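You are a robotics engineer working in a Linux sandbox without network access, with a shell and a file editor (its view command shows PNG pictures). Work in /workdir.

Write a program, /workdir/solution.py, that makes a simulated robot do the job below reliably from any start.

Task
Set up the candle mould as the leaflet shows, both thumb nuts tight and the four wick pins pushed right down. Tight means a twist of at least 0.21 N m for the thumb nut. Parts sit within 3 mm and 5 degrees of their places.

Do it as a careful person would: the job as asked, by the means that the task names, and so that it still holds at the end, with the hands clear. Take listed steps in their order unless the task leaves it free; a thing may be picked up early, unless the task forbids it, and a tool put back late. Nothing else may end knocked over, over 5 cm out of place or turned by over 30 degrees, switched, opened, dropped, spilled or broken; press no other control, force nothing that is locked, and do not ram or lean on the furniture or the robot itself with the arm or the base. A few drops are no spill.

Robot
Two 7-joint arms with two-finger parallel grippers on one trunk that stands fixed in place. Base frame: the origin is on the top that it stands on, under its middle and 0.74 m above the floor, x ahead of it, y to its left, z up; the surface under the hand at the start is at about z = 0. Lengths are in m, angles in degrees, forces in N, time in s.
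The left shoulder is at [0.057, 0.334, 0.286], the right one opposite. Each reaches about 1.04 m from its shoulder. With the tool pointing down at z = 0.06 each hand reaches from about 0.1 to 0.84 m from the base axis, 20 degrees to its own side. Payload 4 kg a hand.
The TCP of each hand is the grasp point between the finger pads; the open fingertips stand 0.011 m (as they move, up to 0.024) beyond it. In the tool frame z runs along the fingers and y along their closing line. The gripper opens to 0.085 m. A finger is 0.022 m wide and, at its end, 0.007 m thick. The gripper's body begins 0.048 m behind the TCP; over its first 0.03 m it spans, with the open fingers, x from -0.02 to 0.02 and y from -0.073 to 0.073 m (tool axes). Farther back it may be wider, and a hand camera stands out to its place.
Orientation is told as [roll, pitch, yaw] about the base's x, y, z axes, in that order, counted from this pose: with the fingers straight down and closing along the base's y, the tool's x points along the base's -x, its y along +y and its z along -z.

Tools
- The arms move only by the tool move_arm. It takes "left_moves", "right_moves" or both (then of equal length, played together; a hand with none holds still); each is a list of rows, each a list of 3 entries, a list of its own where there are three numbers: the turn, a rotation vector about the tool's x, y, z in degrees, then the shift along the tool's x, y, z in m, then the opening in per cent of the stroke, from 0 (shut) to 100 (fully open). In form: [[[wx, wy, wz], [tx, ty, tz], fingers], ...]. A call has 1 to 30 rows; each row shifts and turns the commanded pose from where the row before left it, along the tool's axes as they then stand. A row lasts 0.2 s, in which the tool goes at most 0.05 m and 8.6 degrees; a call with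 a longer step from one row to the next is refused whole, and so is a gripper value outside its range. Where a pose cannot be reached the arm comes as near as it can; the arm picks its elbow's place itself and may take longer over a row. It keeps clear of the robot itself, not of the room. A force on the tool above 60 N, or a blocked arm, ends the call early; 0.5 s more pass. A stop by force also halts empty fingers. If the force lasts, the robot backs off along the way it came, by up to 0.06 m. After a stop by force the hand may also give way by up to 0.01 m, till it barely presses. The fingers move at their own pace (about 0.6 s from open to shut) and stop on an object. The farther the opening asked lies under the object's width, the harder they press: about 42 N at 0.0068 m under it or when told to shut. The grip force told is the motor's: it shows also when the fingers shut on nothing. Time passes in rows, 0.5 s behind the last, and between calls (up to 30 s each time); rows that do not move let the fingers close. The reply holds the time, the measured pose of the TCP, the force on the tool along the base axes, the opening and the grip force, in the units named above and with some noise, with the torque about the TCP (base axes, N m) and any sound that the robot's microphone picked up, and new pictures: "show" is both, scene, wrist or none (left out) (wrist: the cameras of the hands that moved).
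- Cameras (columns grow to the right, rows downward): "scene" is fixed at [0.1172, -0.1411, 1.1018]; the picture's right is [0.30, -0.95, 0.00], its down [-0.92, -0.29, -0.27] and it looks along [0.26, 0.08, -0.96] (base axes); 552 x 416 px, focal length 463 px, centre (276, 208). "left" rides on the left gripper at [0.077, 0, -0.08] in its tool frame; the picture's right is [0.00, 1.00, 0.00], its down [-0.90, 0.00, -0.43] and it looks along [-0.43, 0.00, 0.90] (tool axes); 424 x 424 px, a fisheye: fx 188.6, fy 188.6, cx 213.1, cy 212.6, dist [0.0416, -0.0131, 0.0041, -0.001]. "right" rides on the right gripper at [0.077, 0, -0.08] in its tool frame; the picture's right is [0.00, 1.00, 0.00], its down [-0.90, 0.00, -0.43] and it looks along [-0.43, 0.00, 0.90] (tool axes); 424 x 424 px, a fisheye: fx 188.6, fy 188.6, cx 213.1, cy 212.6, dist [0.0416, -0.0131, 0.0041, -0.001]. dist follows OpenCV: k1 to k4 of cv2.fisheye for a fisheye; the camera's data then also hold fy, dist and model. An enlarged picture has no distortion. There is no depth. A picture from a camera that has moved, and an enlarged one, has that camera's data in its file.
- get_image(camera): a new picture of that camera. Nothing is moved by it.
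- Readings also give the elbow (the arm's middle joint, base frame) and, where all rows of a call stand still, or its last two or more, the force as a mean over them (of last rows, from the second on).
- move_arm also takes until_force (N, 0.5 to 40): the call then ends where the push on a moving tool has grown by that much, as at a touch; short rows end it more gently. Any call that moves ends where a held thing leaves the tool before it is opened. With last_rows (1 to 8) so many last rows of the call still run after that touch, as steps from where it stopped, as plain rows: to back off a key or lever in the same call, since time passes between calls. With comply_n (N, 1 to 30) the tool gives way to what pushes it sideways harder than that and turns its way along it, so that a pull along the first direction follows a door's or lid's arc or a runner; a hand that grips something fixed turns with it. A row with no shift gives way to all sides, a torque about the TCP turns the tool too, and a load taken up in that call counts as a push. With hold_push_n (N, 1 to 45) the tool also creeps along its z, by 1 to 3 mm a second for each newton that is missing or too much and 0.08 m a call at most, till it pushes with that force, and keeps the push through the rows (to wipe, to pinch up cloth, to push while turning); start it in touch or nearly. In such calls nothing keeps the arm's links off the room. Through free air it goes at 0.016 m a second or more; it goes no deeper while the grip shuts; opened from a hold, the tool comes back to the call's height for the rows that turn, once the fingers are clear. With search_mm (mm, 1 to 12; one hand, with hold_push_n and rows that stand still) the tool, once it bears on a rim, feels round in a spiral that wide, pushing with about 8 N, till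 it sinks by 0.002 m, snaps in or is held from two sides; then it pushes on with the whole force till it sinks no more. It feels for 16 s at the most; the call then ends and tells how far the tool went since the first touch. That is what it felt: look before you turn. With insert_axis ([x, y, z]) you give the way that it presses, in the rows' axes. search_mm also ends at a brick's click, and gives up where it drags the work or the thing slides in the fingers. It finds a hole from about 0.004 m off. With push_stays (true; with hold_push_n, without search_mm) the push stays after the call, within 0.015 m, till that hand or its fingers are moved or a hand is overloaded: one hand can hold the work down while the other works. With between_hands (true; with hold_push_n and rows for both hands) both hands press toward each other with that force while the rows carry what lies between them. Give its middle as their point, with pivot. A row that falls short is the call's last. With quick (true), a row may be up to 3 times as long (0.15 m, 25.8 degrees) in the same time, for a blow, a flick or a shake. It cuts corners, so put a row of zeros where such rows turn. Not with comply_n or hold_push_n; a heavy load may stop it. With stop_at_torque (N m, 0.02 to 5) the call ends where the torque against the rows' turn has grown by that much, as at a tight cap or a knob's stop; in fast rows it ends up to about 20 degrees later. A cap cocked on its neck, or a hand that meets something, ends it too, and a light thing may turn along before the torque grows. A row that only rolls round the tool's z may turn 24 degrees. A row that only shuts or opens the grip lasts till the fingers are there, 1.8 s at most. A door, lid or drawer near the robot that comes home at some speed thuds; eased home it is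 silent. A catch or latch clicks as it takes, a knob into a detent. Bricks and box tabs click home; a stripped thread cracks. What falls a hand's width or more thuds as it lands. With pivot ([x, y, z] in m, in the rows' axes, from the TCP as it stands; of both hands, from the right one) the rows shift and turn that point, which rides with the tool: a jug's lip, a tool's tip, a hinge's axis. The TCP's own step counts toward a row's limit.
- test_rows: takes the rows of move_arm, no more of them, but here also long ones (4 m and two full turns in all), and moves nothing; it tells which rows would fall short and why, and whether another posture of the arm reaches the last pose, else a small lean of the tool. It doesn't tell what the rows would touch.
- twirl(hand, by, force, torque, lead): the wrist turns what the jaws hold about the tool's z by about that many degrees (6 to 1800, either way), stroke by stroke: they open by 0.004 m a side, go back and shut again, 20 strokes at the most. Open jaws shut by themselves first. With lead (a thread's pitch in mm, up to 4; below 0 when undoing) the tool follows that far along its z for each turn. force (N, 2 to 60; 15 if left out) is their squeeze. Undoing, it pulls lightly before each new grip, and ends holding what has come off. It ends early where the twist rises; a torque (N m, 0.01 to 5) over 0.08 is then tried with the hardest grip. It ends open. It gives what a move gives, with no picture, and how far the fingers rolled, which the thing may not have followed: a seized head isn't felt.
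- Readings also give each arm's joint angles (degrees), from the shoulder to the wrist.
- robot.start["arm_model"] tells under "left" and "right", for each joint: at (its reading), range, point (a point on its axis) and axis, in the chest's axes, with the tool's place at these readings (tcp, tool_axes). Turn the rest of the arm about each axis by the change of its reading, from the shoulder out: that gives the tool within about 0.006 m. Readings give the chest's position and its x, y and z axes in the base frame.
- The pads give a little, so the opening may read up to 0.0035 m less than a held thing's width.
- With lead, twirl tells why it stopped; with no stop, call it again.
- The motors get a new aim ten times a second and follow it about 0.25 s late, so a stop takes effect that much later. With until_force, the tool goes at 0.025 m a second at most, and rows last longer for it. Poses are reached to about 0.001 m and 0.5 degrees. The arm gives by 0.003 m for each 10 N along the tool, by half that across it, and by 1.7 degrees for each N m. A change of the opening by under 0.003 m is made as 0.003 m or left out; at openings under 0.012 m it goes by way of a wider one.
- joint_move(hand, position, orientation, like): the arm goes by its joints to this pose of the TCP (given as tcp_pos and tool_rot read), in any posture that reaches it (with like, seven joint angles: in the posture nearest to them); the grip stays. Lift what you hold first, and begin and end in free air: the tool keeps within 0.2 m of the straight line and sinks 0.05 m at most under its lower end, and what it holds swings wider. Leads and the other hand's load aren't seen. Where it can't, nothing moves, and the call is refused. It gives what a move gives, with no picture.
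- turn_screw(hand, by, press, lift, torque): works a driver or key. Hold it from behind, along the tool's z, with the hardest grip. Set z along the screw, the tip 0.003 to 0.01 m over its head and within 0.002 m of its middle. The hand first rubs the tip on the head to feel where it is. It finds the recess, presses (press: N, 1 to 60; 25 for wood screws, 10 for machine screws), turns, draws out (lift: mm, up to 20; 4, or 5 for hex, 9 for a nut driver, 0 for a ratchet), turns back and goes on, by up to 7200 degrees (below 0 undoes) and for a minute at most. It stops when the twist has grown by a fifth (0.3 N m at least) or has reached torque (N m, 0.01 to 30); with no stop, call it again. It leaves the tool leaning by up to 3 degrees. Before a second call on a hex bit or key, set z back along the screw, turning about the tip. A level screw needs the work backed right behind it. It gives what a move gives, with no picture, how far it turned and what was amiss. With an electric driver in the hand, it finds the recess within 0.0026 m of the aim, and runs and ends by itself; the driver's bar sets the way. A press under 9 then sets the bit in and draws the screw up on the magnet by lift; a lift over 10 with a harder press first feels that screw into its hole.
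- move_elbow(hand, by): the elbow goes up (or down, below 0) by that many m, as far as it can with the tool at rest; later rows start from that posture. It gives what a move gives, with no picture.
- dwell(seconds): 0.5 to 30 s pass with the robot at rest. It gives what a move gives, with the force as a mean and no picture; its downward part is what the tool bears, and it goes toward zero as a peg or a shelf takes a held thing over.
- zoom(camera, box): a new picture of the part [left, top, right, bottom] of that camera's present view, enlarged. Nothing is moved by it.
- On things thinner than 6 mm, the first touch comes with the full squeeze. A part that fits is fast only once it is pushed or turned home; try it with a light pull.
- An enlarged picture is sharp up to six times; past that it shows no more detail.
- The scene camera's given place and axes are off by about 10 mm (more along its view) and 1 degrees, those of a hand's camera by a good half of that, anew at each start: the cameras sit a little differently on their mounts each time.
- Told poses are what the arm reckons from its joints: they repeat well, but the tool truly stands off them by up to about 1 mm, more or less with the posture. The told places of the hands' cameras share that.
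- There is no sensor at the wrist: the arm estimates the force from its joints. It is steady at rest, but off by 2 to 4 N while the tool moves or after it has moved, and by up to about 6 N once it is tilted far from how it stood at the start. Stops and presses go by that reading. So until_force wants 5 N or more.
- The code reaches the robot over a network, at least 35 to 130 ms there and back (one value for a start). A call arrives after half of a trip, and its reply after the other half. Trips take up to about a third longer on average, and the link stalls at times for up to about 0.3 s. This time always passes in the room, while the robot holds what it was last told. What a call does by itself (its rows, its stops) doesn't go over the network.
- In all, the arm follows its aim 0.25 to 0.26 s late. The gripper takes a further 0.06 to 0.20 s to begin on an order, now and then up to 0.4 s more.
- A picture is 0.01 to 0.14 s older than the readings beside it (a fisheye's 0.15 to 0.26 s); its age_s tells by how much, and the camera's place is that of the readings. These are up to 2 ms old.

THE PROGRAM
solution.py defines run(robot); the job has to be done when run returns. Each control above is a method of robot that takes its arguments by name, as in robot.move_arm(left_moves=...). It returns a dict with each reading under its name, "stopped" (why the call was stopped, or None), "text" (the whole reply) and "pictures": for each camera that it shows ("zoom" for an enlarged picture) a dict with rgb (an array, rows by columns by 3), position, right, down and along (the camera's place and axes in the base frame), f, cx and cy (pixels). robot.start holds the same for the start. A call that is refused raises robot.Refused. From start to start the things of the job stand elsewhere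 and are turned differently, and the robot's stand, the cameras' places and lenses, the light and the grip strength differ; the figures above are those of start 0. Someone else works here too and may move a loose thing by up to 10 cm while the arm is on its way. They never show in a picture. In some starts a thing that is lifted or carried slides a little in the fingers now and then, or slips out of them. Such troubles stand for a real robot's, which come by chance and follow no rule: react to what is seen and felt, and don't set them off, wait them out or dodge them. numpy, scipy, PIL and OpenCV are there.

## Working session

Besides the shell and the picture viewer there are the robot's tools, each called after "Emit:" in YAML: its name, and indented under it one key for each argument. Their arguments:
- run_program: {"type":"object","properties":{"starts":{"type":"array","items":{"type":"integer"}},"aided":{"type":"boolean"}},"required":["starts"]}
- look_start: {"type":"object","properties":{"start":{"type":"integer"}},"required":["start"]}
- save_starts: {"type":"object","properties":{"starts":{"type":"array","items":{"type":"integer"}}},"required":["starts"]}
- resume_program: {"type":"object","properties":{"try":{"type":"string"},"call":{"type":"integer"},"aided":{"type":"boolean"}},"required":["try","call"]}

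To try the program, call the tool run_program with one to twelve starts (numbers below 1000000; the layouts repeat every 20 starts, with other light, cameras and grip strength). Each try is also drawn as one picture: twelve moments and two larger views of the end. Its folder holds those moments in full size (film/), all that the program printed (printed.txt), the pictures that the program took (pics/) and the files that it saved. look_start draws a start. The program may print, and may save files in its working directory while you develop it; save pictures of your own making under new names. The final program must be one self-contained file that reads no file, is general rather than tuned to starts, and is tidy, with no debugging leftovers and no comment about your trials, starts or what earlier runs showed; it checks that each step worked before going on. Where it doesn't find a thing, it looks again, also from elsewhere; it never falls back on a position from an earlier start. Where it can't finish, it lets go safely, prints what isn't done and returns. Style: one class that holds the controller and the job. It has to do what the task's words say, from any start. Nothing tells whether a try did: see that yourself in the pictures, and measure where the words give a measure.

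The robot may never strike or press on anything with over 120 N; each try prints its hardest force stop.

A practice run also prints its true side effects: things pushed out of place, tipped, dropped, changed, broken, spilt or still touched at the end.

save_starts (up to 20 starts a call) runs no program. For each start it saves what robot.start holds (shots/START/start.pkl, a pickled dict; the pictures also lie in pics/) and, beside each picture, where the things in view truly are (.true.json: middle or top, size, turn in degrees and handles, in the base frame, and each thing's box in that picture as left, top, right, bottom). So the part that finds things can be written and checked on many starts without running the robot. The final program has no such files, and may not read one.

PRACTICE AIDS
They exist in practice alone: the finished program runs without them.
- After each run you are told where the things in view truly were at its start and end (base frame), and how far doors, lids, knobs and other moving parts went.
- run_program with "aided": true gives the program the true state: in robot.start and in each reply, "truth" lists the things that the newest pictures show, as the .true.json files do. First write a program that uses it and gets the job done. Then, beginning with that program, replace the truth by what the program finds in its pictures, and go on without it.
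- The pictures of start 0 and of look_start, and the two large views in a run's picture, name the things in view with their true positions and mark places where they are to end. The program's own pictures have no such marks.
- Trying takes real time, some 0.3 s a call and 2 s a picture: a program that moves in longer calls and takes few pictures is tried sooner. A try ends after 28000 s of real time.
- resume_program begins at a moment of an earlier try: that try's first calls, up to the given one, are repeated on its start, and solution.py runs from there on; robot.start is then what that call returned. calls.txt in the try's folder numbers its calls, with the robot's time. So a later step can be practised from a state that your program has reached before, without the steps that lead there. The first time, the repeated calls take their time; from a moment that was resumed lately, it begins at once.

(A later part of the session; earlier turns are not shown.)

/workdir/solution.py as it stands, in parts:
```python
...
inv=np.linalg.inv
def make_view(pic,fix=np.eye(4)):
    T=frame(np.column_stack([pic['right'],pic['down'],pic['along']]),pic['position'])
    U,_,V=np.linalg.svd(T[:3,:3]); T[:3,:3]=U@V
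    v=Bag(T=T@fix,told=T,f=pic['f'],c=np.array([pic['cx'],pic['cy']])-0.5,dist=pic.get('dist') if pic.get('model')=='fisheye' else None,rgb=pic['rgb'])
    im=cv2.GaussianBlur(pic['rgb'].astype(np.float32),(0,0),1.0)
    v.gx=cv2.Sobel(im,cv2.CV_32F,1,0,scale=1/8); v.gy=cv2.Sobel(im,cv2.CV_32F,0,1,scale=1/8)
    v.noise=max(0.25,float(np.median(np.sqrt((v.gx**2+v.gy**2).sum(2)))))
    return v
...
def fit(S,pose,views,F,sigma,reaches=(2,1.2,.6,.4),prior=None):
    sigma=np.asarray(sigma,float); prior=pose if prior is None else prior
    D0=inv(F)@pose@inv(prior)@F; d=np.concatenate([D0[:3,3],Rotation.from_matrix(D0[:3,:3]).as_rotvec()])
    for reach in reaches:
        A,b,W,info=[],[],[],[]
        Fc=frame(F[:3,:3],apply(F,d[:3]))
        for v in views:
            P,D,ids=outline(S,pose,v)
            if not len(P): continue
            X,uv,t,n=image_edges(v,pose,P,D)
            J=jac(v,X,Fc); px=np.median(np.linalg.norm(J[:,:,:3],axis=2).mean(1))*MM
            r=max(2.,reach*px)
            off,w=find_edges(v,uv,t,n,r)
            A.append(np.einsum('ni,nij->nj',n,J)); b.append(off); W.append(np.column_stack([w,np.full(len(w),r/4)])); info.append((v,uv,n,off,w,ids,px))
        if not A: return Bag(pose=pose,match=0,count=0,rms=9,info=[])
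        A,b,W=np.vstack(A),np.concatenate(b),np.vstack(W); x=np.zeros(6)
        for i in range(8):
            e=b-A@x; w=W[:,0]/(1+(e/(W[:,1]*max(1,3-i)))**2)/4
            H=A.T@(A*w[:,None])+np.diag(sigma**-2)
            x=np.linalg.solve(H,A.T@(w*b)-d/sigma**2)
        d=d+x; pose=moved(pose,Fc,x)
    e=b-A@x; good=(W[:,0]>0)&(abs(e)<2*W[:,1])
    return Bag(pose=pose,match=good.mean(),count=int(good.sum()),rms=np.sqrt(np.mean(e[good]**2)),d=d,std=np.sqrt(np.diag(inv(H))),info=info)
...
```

```bash
cd /workdir
mkdir -p src; cat > src/a_vision.py <<'E'
"""Sets up the candle mould: plugs, tubes, plate, spacers, bar, thumb nuts, wick pins.

Parts are found in the hand cameras' pictures and measured by fitting their edges.
Every move is planned against a height map of the table. Poses are 4 x 4 matrices
in metres; the shapes of the parts and of the hand are given in millimetres.
"""
from types import SimpleNamespace as Bag

import cv2
import numpy as np
from numpy.linalg import inv, norm
from scipy.spatial import cKDTree
from scipy.spatial.transform import Rotation

MM = 0.001
DEG = np.pi / 180


# ---------------------------------------------------------------- geometry

def turn(vector):
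    return Rotation.from_rotvec(vector).as_matrix()


def twist(rotation):
    return Rotation.from_matrix(rotation[:3, :3]).as_rotvec()


def frame(rotation=np.eye(3), place=(0, 0, 0)):
    pose = np.eye(4)
    pose[:3, :3], pose[:3, 3] = rotation, place
    return pose


def shift(x=0.0, y=0.0, z=0.0):
    return frame(place=(x, y, z))


def spin(yaw=0.0, tilt=0.0, roll=0.0):
    return frame(Rotation.from_euler('xyz', [roll, tilt, yaw], degrees=True).as_matrix())


def apply(pose, points):
    return np.asarray(points) @ pose[:3, :3].T + pose[:3, 3]


def unit(vectors):
    return vectors / (norm(vectors, axis=-1, keepdims=True) + 1e-12)


def lean(pose):
    """Angle between the pose's z axis and the vertical, in degrees."""
    return np.arccos(np.clip(pose[2, 2], -1, 1)) / DEG


def apart(one, other):
    """Level distance between two poses."""
    return norm(one[:2, 3] - other[:2, 3])


def at_height(pose, z):
    return shift(z=z - pose[2, 3]) @ pose


DOWN = frame(np.diag([-1.0, 1.0, -1.0]))


# ------------------------------------------------------------------ shapes

def segment(start, end):
    """Points along a straight edge, each with the edge's direction."""
    start, end = np.array(start, float), np.array(end, float)
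    count = max(2, int(norm(end - start) / 1.5))
    points = start + np.outer((np.arange(count) + 0.5) / count, end - start)
    return np.hstack([points, np.tile(unit(end - start), (count, 1))])


def circle(x, z, radius):
    angle = np.linspace(0, 2 * np.pi, int(20 + 4 * radius), endpoint=False)
    cos, sin = np.cos(angle), np.sin(angle)
    return np.column_stack([x + radius * cos, radius * sin, z + 0 * cos, -sin, cos, 0 * cos])


def shape(box=None, lathe=None, holes=(), lines=()):
    """A box or a turned body (rows of height and radius) with turned holes along x."""
    form = Bag(lathe=None, holes=[(x, np.array(rows, float)) for x, rows in holes])
    edges = [segment(*line) for line in lines]
    edges += [circle(x, z, r) for x, rows in holes for z, r in rows]
    if lathe:
        form.lathe = np.array(lathe, float)
        edges += [circle(0, z, r) for z, r in lathe]
        box = (2 * form.lathe[:, 1].max(),) * 2 + (lathe[-1][0],)
    elif box:
        ring = [(x * box[0] / 2, y * box[1] / 2) for x, y in ((-1, -1), (1, -1), (1, 1), (-1, 1))]
        for here, before in zip(ring, ring[-1:] + ring):
            edges += [segment(here + (z,), before + (z,)) for z in (0, box[2])]
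            edges.append(segment(here + (0,), here + (box[2],)))
    form.size = np.array(box or (0, 0, 0), float)
    form.bounds = form.size * [[-0.5, -0.5, 0], [0.5, 0.5, 1]]
    form.edges = edges
    return form


def corners(form, pose):
    box = np.stack(np.meshgrid(*form.bounds.T), -1).reshape(-1, 3)
    return apply(pose, box * MM)


def solid(form, points):
    """Tells which points, all within the shape's bounds, lie in its material."""
    x, y, z = np.moveaxis(points, -1, 0)
    full = (z > 0.05) & (z < form.size[2] - 0.05)
    if form.lathe is not None:
        full &= np.hypot(x, y) < np.interp(z, *form.lathe.T) - 0.1
    for middle, rows in form.holes:
        full &= (np.hypot(x - middle, y) > np.interp(z, *rows.T) + 0.1) | (z < rows[0, 0])
    return full


def pierce(bounds, pose, points, eye):
    """Where the rays from the points to the eye enter and leave each box."""
    back = inv(pose)
    start = apply(back, points) / MM
    ray = apply(back, eye) / MM - start
    reach, ray = norm(ray, axis=1), unit(ray) + 1e-9
    steps = (bounds[..., None, :] - start) / ray
    near = np.maximum(steps.min(-3).max(-1), 0.4)
    far = np.minimum(steps.max(-3).min(-1), reach)
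    return start, ray, near, far


def hides(form, pose, points, eye):
    start, ray, near, far = pierce(form.bounds, pose, points, eye)
    hit = far > near
    steps = near[hit, None] + np.outer((far - near)[hit], np.linspace(0, 1, 32) ** 1.5)
    hit[hit] = solid(form, start[hit, None] + ray[hit, None] * steps[..., None]).any(1)
    return hit


def silhouette(form, eye):
    """The side lines of a turned body as seen from the eye (in the shape's frame)."""
    lines = []
    rows = [] if form.lathe is None else form.lathe
    for (z0, radius), (z1, next_radius) in zip(rows, rows[1:]):
        if radius == next_radius and norm(eye[:2]) > 1.05 * radius:
            for side in (-1, 1):
                angle = np.arctan2(eye[1], eye[0]) + side * np.arccos(radius / norm(eye[:2]))
                x, y = radius * np.cos(angle), radius * np.sin(angle)
                lines.append(segment((x, y, z0), (x, y, z1)))
    return lines


CELLS = (-90, -30, 30, 90)
RODS = (-137.5, 137.5)
SHAPES = {
    'base': shape((320, 85, 20), holes=[(x, [(12, 20.5), (18, 20.5), (20, 22.4)]) for x in CELLS]),
    'rod': shape(lathe=[(0, 4), (145.3, 4), (146.5, 2.9)]),
    'plug': shape(lathe=[(0, 20), (14, 20), (14.01, 16.5), (20, 16.5), (26, 14.1)],
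                  holes=[(0, [(13, 1.8), (26, 12.1)])]),
    'tube': shape(lathe=[(0, 20), (90, 20)], holes=[(0, [(0, 17), (89.2, 17)])]),
    'plate': shape((305, 54, 13), holes=[(x, [(7.7, 15.8), (13, 20.9)]) for x in CELLS]
                   + [(x, [(11, 4.4), (13, 6.35)]) for x in RODS]),
    'spacer': shape(lathe=[(0, 10), (20, 10)], holes=[(0, [(18.5, 4.5), (20, 6)])]),
    'bar': shape((305, 20, 10), holes=[(x, [(6.5, 1.9), (10, 5.25)]) for x in CELLS]
                 + [(x, [(8, 4.5), (10, 6.5)]) for x in RODS]),
    'nut': shape(lathe=[(0, 15), (12, 15)], holes=[(0, [(0, 4.2), (12, 4.2)])]),
    'pin': shape(lathe=[(0, 1.5), (136, 1.5), (136.01, 6.9), (154.5, 6.9)]),
}


# ---------------------------------------------------------------- the hand

CAMERA = frame(np.array([[0, -0.9022, -0.4312], [1, 0, 0], [0, -0.4312, 0.9022]]), (0.077, 0, -0.08))


def fingertip(width):
    """How far the fingertips stand beyond the TCP at this opening (mm)."""
    return np.sqrt(57.5 ** 2 - (width / 2 - 5.6) ** 2) - 33


def finger_pads(width):
    """The edges of the finger pads that the hand's own camera sees."""
    end = fingertip(width) + 0.4
    root = end - 37.4
    lines = []
    for side in (-1, 1):
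        face, seam, back = (side * (width / 2 + depth) for depth in (0.05, 1.6, 6.68))
        lines += [((11, y, root + 1), (11, y, end - 6)) for y in (face, seam, back)]
        lines += [((-11, face, root + 1), (-11, face, end - 6)), ((11, seam, root), (11, back, root)),
                  ((10, face, root), (-10, face, root)), ((5, face, end), (-5, face, end))]
    return shape(lines=lines)


def finger_boxes(width):
    """Boxes round the fingers, their links and the front of the gripper's body."""
    end, half = fingertip(width), width / 2
    rows = [(11, half, half + 7, end - 38, end), (11.5, half + 7, half + 13, end - 38, end - 6)]
    levels = np.linspace(end - 38, -66, 5)
    outer = np.linspace(half + 32, 62 + width / 7, 5)
    inner = np.linspace(half, 0, 5)
    rows += [(19.5, inner[k + 1], outer[k + 1], levels[k + 1], levels[k]) for k in range(4)]
    rows += [(19.5, 0, outer[-1], -95, -66), (20, 0, 38, -80, -48)]
    return np.array([[[-x, min(side * a, side * b), z0], [x, max(side * a, side * b), z1]]
                     for x, a, b, z0, z1 in rows for side in (-1, 1)])


def hand_points(width):
    """Points on the hand's outside, in metres in the tool frame."""
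    others = [[[-55, -19, -120], [-30, 19, -79]], [[30, -20, -125], [99, 20, -79]],
              [[-45, -46, -165], [80, 46, -138]]]
    points = []
    for low, high in list(finger_boxes(width)) + others:
        axes = [np.linspace(a, b, int((b - a) / 5) + 2) for a, b in zip(low, high)]
        grid = np.stack(np.meshgrid(*axes), -1).reshape(-1, 3)
        points.append(grid[((grid == low) | (grid == high)).any(1)])
    for z in np.arange(-80, -360, -8):
        radius = np.interp(-z, [80, 100, 165, 170, 280, 300], [30, 38, 38, 48, 48, 70])
        points += [circle(0, z, r)[::4, :3] for r in (radius, radius - 6)]
    return np.vstack(points) * MM


# ------------------------------------------------------------------ vision

def make_view(picture, fix):
    """A picture with its corrected camera pose and its colour gradients."""
    axes = np.column_stack([picture['right'], picture['down'], picture['along']])
    left, _, right = np.linalg.svd(axes)
    told = frame(left @ right, picture['position'])
    smooth = cv2.GaussianBlur(picture['rgb'].astype(np.float32), (0, 0), 1.0)
    gx = cv2.Sobel(smooth, cv2.CV_32F, 1, 0, scale=1 / 8)
    gy = cv2.Sobel(smooth, cv2.CV_32F, 0, 1, scale=1 / 8)
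    noise = max(0.25, float(np.median(np.sqrt((gx ** 2 + gy ** 2).sum(2)))))
    return Bag(told=told, pose=told @ fix, f=picture['f'], dist=None, rgb=smooth, gx=gx, gy=gy,
               centre=np.array([picture['cx'], picture['cy']]) - 0.5, noise=noise)


def project(view, points):
    ray = (points - view.pose[:3, 3]) @ view.pose[:3, :3]
    if view.dist is None:
        return view.centre + view.f * ray[..., :2] / np.maximum(ray[..., 2:], 1e-4)
    angle = np.arctan2(norm(ray[..., :2], axis=-1), ray[..., 2])
    radius = view.f * angle * np.polyval([*view.dist[::-1], 1], angle ** 2)
    return view.centre + unit(ray[..., :2]) * radius[..., None]


def sample(image, pixels):
    flat = pixels.reshape(-1, 2).astype(np.float32)
    table = np.pad(flat, ((0, 512 - len(flat) % 512), (0, 0))).reshape(-1, 512, 2)
    values = cv2.remap(image, table, None, cv2.INTER_LINEAR).reshape((-1,) + image.shape[2:])
    return values[:len(flat)].reshape(pixels.shape[:-1] + image.shape[2:])


def in_sight(view, points, screens=()):
    """Tells which points lie in the picture and are hidden by neither hand nor screens."""
    eye, pixels = view.pose[:3, 3], project(view, points)
    seen = ((pixels > 3) & (pixels < np.array(view.rgb.shape[1::-1]) - 4)).all(1)
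    if view.boxes is not None:
        _, _, near, far = pierce(view.boxes, view.tool, points[seen], eye)
        seen[seen] = (far < near).all(0)
    for form, pose in screens:
        seen[seen] = ~hides(form, pose, points[seen], eye)
    return seen


def sight(view, parts, pivot, screens=()):
    """The edge points that the parts should show in the view; a fit moves them about pivot."""
    eye, rows = view.pose[:3, 3], []
    for form, pose in parts:
        for edge in form.edges + silhouette(form, apply(inv(pose), eye) / MM):
            rows.append(np.column_stack([apply(pose, edge[:, :3] * MM), edge[:, 3:] @ pose[:3, :3].T,
                                         np.full(len(edge), len(rows))]))
    rows = np.vstack(rows)
    cells = np.column_stack([project(view, rows[:, :3]) // 4, rows[:, 6]])
    rows = rows[np.unique(cells, axis=0, return_index=True)[1]]
    rows = rows[abs((unit(eye - rows[:, :3]) * rows[:, 3:6]).sum(1)) < 0.98]
    rows = rows[in_sight(view, rows[:, :3], [*parts, *screens])]
    back = inv(pivot)
    found = Bag(view=view, pivot=pivot, points=apply(back, rows[:, :3]), along=rows[:, 3:6] @ back[:3, :3].T)
    if len(rows) > 8:
        pixels, normal, _ = edge_pixels(found, np.eye(4))
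        near = cKDTree(pixels).query(pixels, 8)[1]
        gap = abs(((pixels[near] - pixels[:, None]) * normal[:, None]).sum(2))
        parallel = abs((normal[near] * normal[:, None]).sum(2)) > 0.9
        close = norm(pixels[near] - pixels[:, None], axis=2) < 8
        clear = ~(close & parallel & (gap < 3) & (rows[near, 6] != rows[:, None, 6])).any(1)
        found.points, found.along = found.points[clear], found.along[clear]
    return found


def edge_pixels(seen, change):
    """Pixels, edge normals and the pixels' derivatives by a further shift and turn."""
    pose = seen.pivot @ change
    points = apply(pose, seen.points)
    pixels = project(seen.view, points)
    by_shift = np.stack([(project(seen.view, points + 1e-5 * axis) - pixels) / 1e-5
                         for axis in pose[:3, :3].T], -1)
    along = unit(np.einsum('nij,nj->ni', by_shift, seen.along))
    slope = np.concatenate([by_shift, np.cross(seen.points[:, None], by_shift)], -1)
    return pixels, along[:, ::-1] * [-1, 1], slope


def find_edges(view, pixels, normal, reach):
    """Offset along each normal to the likeliest edge within reach, and its weight."""
    half = int(np.ceil(reach)) + 1
    steps = np.arange(-half, half + 1.0)
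    along = normal[:, ::-1] * [1, -1]
    probes = (pixels[:, None, None] + steps[:, None, None] * normal[:, None, None]
              + np.array([[-1.5], [0], [1.5]]) * along[:, None, None])
    gx, gy = sample(view.gx, probes).mean(2), sample(view.gy, probes).mean(2)
    across, lengthwise = (norm(gx * way[:, None, :1] + gy * way[:, None, 1:], axis=2)
                          for way in (normal, along))
    before, here, after = across[:, :-2], across[:, 1:-1], across[:, 2:]
    peak = (here >= before) & (here > after) & (here > 1.6 * view.noise) & (here > 2 * lengthwise[:, 1:-1])
    best = (peak * np.sqrt(here) * np.exp(-2 * (steps[1:-1] / half) ** 2)).argmax(1)
    before, here, after, peak = (a[np.arange(len(best)), best] for a in (before, here, after, peak))
    fine = np.clip(0.5 * (before - after) / (before - 2 * here + after - 1e-9), -0.5, 0.5)
    return steps[1:-1][best] + fine, peak * here ** 2 / (here ** 2 + (3 * view.noise) ** 2)


def edge_field(view, blur):
    """The picture's edge directions as double-angle vectors of length 0 to 1."""
    xx, yy, xy = ((a * b).sum(2) for a, b in ((view.gx, view.gx), (view.gy, view.gy), (view.gx, view.gy)))
    energy = xx + yy + (3 * view.noise) ** 2
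    return cv2.GaussianBlur(np.dstack([(xx - yy) / energy, 2 * xy / energy]), (0, 0), blur)


def search(sights, spans, steps):
    """Tries a grid of shifts and turns; returns the one whose edges agree best."""
    axes = [np.arange(-round(span / step), round(span / step) + 1) * step for span, step in zip(spans, steps)]
    grid = np.stack(np.meshgrid(*axes), -1).reshape(-1, 6).astype(np.float32)
    score = -1e-3 * norm(grid / steps, axis=1)
    for seen in sights:
        if len(seen.points):
            pixels, normal, slope = (a[::len(a) // 160 + 1] for a in edge_pixels(seen, np.eye(4)))
            blur = max(0.5, 0.5 * np.median(abs(slope[..., :3]).max((1, 2))) * steps[0])
            probes = pixels + (grid @ slope.reshape(-1, 6).T).reshape(len(grid), -1, 2)
            doubled = np.column_stack([normal[:, 0] ** 2 - normal[:, 1] ** 2, 2 * normal.prod(1)])
            score += sample(edge_field(seen.view, blur), probes).reshape(len(grid), -1) @ doubled.ravel()
    best = grid[score.argmax()]
    return frame(turn(best[3:]), best[:3])


def fit(sights, sigmas, offset=np.eye(4), reaches=(1.5, 1.0, 0.6, 0.4)):
    """Robust fit of the edges. The pivot already lies by offset from where it was expected."""
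    sights = [seen for seen in sights if len(seen.points)]
    change, prior = np.eye(4), np.asarray(sigmas, float) ** -2
    if not sights:
        return Bag(change=change, match=0.0, count=0)
    for reach in reaches:
        rows = []
        for seen in sights:
            pixels, normal, slope = edge_pixels(seen, change)
            span = max(2.0, reach * MM * np.median(norm(slope[..., :3], axis=2)))
            rows.append(np.column_stack([np.einsum('ni,nij->nj', normal, slope),
                                         *find_edges(seen.view, pixels, normal, span),
                                         np.full(len(pixels), span / 4)]))
        rows = np.vstack(rows)
        slope, (gap, weight, scale) = rows[:, :6], rows[:, 6:].T
        moved = np.concatenate([(offset @ change)[:3, 3], twist(offset @ change)])
        step = np.zeros(6)
        for widen in (3, 2, 1, 1, 1, 1):
            trust = weight / (1 + ((gap - slope @ step) / (scale * widen)) ** 2) / 4
            step = np.linalg.solve(slope.T @ (slope * trust[:, None]) + np.diag(prior),
                                   slope.T @ (trust * gap) - prior * moved)
        change = change @ frame(turn(step[3:]), step[:3])
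    good = (weight > 0) & (abs(gap - slope @ step) < 2 * scale)
    return Bag(change=change, match=good.mean(), count=int(good.sum()))


def measure(views, parts, pivot, sigmas, spans=None, screens=()):
    """Where the rigid group of parts, given in the pivot's frame, really is.

    sigmas and spans hold three shifts in mm and three turns in degrees along the pivot's axes.
    """
    units = np.repeat([MM, DEG], 3)

    def sights(pose):
        return [sight(view, [(form, pose @ place) for form, place in parts], pose, screens) for view in views]

    offset = np.eye(4)
    if spans is not None:
        size = max(norm(place[:3, 3]) / MM + form.size.max() / 2 for form, place in parts)
        step = max(1.0, max(spans[:3]) / 14)
        steps = np.array([step, step, 2 * step] + [step / max(size, 20) / DEG] * 3)
        offset = search(sights(pivot), np.array(spans) * units, steps * units)
    result = fit(sights(pivot @ offset), np.array(sigmas) * units, offset)
    result.pose = pivot @ offset @ result.change
    return result
E
```

```text
(no output)
```

```bash
cd /workdir; python - <<'E'
import pickle,numpy as np
np.set_printoptions(precision=3,suppress=True,linewidth=200)
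for s in(0,6,14):
    st=pickle.load(open(f'shots/{s}/start.pkl','rb'))
    for a in('left','right'):
        m=st['arm_model'][a]; print(s,a,m['range'],m['at'])
print(np.array(m['point']),np.array(m['axis']))
print(st.keys()); print(st['text'][:1500])
for s in range(20):
    st=pickle.load(open(f'shots/{s}/start.pkl','rb')); print(s,st['left_tcp_pos'],st['right_tcp_pos'],st['left_tool_rot'],st['left_joint angles'],st['right_joint angles'])
E
```

```text
0 left [[-175.0, 175.0], [-126.0, 126.0], [-175.0, 175.0], [2.0, 145.0], [-175.0, 175.0], [-117.0, 117.0], [-175.0, 175.0]] [-36.15, 27.54, -84.05, 90.2, 27.39, 87.08, 131.27]
0 right [[-175.0, 175.0], [-126.0, 126.0], [-175.0, 175.0], [2.0, 145.0], [-175.0, 175.0], [-117.0, 117.0], [-175.0, 175.0]] [-35.39, 34.56, -79.82, 81.45, 33.9, 91.3, 138.6]
6 left [[-175.0, 175.0], [-126.0, 126.0], [-175.0, 175.0], [2.0, 145.0], [-175.0, 175.0], [-117.0, 117.0], [-175.0, 175.0]] [25.41, 19.71, 51.01, 81.63, -15.14, 85.9, -154.97]
6 right [[-175.0, 175.0], [-126.0, 126.0], [-175.0, 175.0], [2.0, 145.0], [-175.0, 175.0], [-117.0, 117.0], [-175.0, 175.0]] [29.37, 24.18, -9.28, 62.59, 3.77, 93.45, 142.39]
14 left [[-175.0, 175.0], [-126.0, 126.0], [-175.0, 175.0], [2.0, 145.0], [-175.0, 175.0], [-117.0, 117.0], [-175.0, 175.0]] [4.6, 22.72, -35.9, 84.54, 13.48, 77.11, 138.6]
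14 right [[-175.0, 175.0], [-126.0, 126.0], [-175.0, 175.0], [2.0, 145.0], [-175.0, 175.0], [-117.0, 117.0], [-175.0, 175.0]] [108.85, -32.6, 63.1, 101.29, 28.78, 94.2, 132.44]
[[ 0.06  -0.33  -0.128]
 [ 0.065 -0.328  0.   ]
 [ 0.108 -0.433  0.177]
 [ 0.14  -0.537  0.358]
 [ 0.276 -0.38   0.376]
 [ 0.347 -0.302  0.384]
 [ 0.347 -0.302  0.216]] [[ 0.     0.     1.   ]
 [-0.946 -0.323  0.   ]
 [-0.174  0.51  -0.842]
 [-0.671  0.565  0.48 ]
 [-0.673 -0.736 -0.074]
 [-0.738  0.675  0.   ]
 [-0.    -0.001  1.   ]]
dict_keys(['stopped', 'text', 'time_s', 'left_tcp_pos', 'left_tool_rot', 'left_force', 'left_wrist_torque', 'left_width', 'left_gripper_force', 'left_joint angles', 'left_elbow', 'right_tcp_pos', 'right_tool_rot', 'right_force', 'right_wrist_torque', 'right_width', 'right_gripper_force', 'right_joint angles', 'right_elbow', 'chest position', 'chest axes', 'pictures', 'arm_model'])
time_s: 0.0
left_tcp_pos: [0.4449, 0.1164, 0.2971]
left_tool_rot: [0.1, 0.0, 0.0]
left_force: [0.0, 0.0, 0.0]
left_wrist_torque: [0.0, 0.0, 0.0]
left_width: 0.0851
left_gripper_force: 0.1
left_joint angles: [4.6, 22.7, -35.9, 84.5, 13.5, 77.1, 138.6]
left_elbow: [0.219, 0.3239, 0.6751]
right_tcp_pos: [0.3471, -0.3017, 0.3601]
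right_tool_rot: [0.1, 0.0, 0.0]
right_force: [0.0, 0.0, 0.0]
right_wrist_torque: [0.0, 0.0, 0.0]
right_width: 0.0851
right_gripper_force: 0.0
right_joint angles: [108.9, -32.6, 63.1, 101.3, 28.8, 94.2, 132.4]
right_elbow: [0.14, -0.5369, 0.643]
chest position: [-0.0001, -0.0001, 0.2859]
chest axes: [[1.0, 0.0, 0.0], [0.0, 1.0, 0.0], [0.0, 0.0, 1.0]]
0 [0.4087, 0.2106, 0.3393] [0.4761, -0.2616, 0.3372] [0.0, 0.0, 0.1] [-36.1, 27.5, -84.1, 90.2, 27.4, 87.1, 131.3] [-35.4, 34.6, -79.8, 81.5, 33.9, 91.3, 138.6]
1 [0.3611, 0.1055, 0.395] [0.4738, -0.2659, 0.3291] [0.1, 0.0, -0.1] [17.6, 9.7, -23.4, 80.5, 3.9, 90.6, 139.5] [-36.6, 34.5, -79.7, 83.2, 33.7, 89.8, 138.9]
2 [0.3956, 0.2348, 0.3756] [0.4409, -0.1299, 0.3159] [0.0, 0.0, 0.1] [-44.0, 27.0, -92.3, 87.3, 27.0, 93.4, 133.2] [-0.2, 21.6, -40.6, 83.6, 14.0, 80.0, 139.2]
3 [0.3588, 0.1145, 0.3993] [0.4172, -0.1944, 0.3876] [0.0, 0.0, 0.1] [17.8, 8.5, -21.5, 81.0, 3.1, 91.1, 141.0] [-17.8, 14.7, -51.2, 80.3, 11.4, 90.2, 147.6]
4 [0.4121, 0.2035, 0.3764] [0.3522, -0.1318, 0.3812] [0.0, 0.0, 0.0] [-11.0, 11.2, -38.1, 83.8, 6.8, 87.4, 153.2] [12.3, 6.5, -24.7, 86.6, 2.7, 87.5, 143.0]
5 [0.4248, 0.1751, 0.3208] [0.3493, -0.1404, 0.3966] [0.0, 0.0, 0.0] [-6.8, 16.1, -39.2, 89.0, 10.3, 78.6, 146.7] [10.5, 5.5, -25.3, 84.9, 2.3, 90.2, 144.3]
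6 [0.4819, 0.4011, 0.3461] [0.4566, -0.0535, 0.3804] [0.1, 0.1, 0.0] [25.4, 19.7, 51.0, 81.6, -15.1, 85.9, -155.0] [29.4, 24.2, -9.3, 62.6, 3.8, 93.5, 142.4]
7 [0.3572, 0.1167, 0.3605] [0.4133, -0.2019, 0.333] [-0.1, 0.0, 0.0] [13.8, 8.6, -25.6, 88.1, 3.7, 84.0, 140.5] [-28.0, 18.8, -64.7, 90.4, 17.2, 81.5, 142.2]
8 [0.4972, 0.3103, 0.3215] [0.3577, -0.1166, 0.3862] [0.1, -0.1, 0.1] [-40.1, 38.7, -81.1, 80.9, 38.3, 91.6, 142.6] [15.9, 8.3, -23.2, 83.6, 3.3, 88.8, 141.0]
9 [0.4261, 0.5454, 0.3239] [0.3753, 0.0084, 0.2737] [0.0, 0.0, 0.1] [-9.7, 16.7, 28.6, 85.2, -8.0, 80.1, -141.5] [46.1, 22.7, -1.2, 84.1, 0.5, 73.2, 132.9]
10 [0.3573, 0.1154, 0.3884] [0.4839, -0.2468, 0.3283] [0.1, 0.0, 0.0] [16.5, 8.4, -22.9, 83.1, 3.3, 89.2, 140.8] [-29.2, 29.9, -66.8, 81.1, 27.3, 86.5, 143.7]
11 [0.3675, 0.0796, 0.375] [0.4028, -0.2216, 0.3781] [0.0, 0.0, 0.0] [22.6, 12.6, -21.3, 80.6, 4.6, 87.6, 136.4] [-38.1, 18.8, -76.0, 85.4, 18.1, 89.7, 142.9]
12 [0.3646, 0.0921, 0.3468] [0.4676, -0.2767, 0.327] [0.0, 0.0, 0.1] [24.2, 11.1, -16.9, 87.2, 3.2, 82.1, 138.7] [-36.5, 27.2, -68.4, 85.2, 25.2, 84.6, 148.1]
13 [0.3633, 0.2822, 0.383] [0.4556, -0.0594, 0.365] [-0.1, 0.0, 0.1] [110.6, -25.9, 69.5, 95.1, 24.2, 94.1, 138.6] [25.4, 23.9, -14.9, 66.3, 6.0, 90.4, 141.1]
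14 [0.4449, 0.1164, 0.2971] [0.3471, -0.3017, 0.3601] [0.1, 0.0, 0.0] [4.6, 22.7, -35.9, 84.5, 13.5, 77.1, 138.6] [108.9, -32.6, 63.1, 101.3, 28.8, 94.2, 132.4]
15 [0.4777, 0.4503, 0.3314] [0.3762, -0.0067, 0.3209] [0.0, 0.0, -0.1] [7.2, 18.3, 33.2, 82.4, -10.0, 82.3, -153.8] [45.0, 19.7, -0.6, 79.8, 0.2, 80.5, 134.5]
16 [0.4071, 0.2134, 0.3671] [0.4192, -0.1912, 0.3559] [0.0, 0.0, 0.0] [-30.6, 16.0, -64.7, 86.1, 14.4, 87.0, 146.0] [-16.8, 15.3, -49.6, 85.4, 11.5, 84.6, 147.0]
17 [0.3623, 0.1003, 0.3926] [0.3424, -0.1557, 0.4029] [0.0, 0.0, 0.0] [20.5, 10.0, -20.6, 80.4, 3.5, 90.2, 139.3] [13.7, 3.1, -18.9, 86.0, 1.0, 91.1, 147.4]
18 [0.3236, 0.1905, 0.4032] [0.3652, -0.0885, 0.391] [-0.1, 0.0, -0.1] [23.7, -2.1, -3.6, 90.9, -0.2, 91.1, 152.7] [35.7, 10.3, -3.1, 79.6, 0.6, 90.1, 141.3]
19 [0.4309, 0.1602, 0.3232] [0.4084, -0.2114, 0.386] [0.0, 0.0, 0.0] [-5.8, 18.2, -41.6, 86.6, 12.1, 79.8, 143.5] [-27.9, 14.7, -60.8, 82.7, 12.6, 89.9, 147.7]
```

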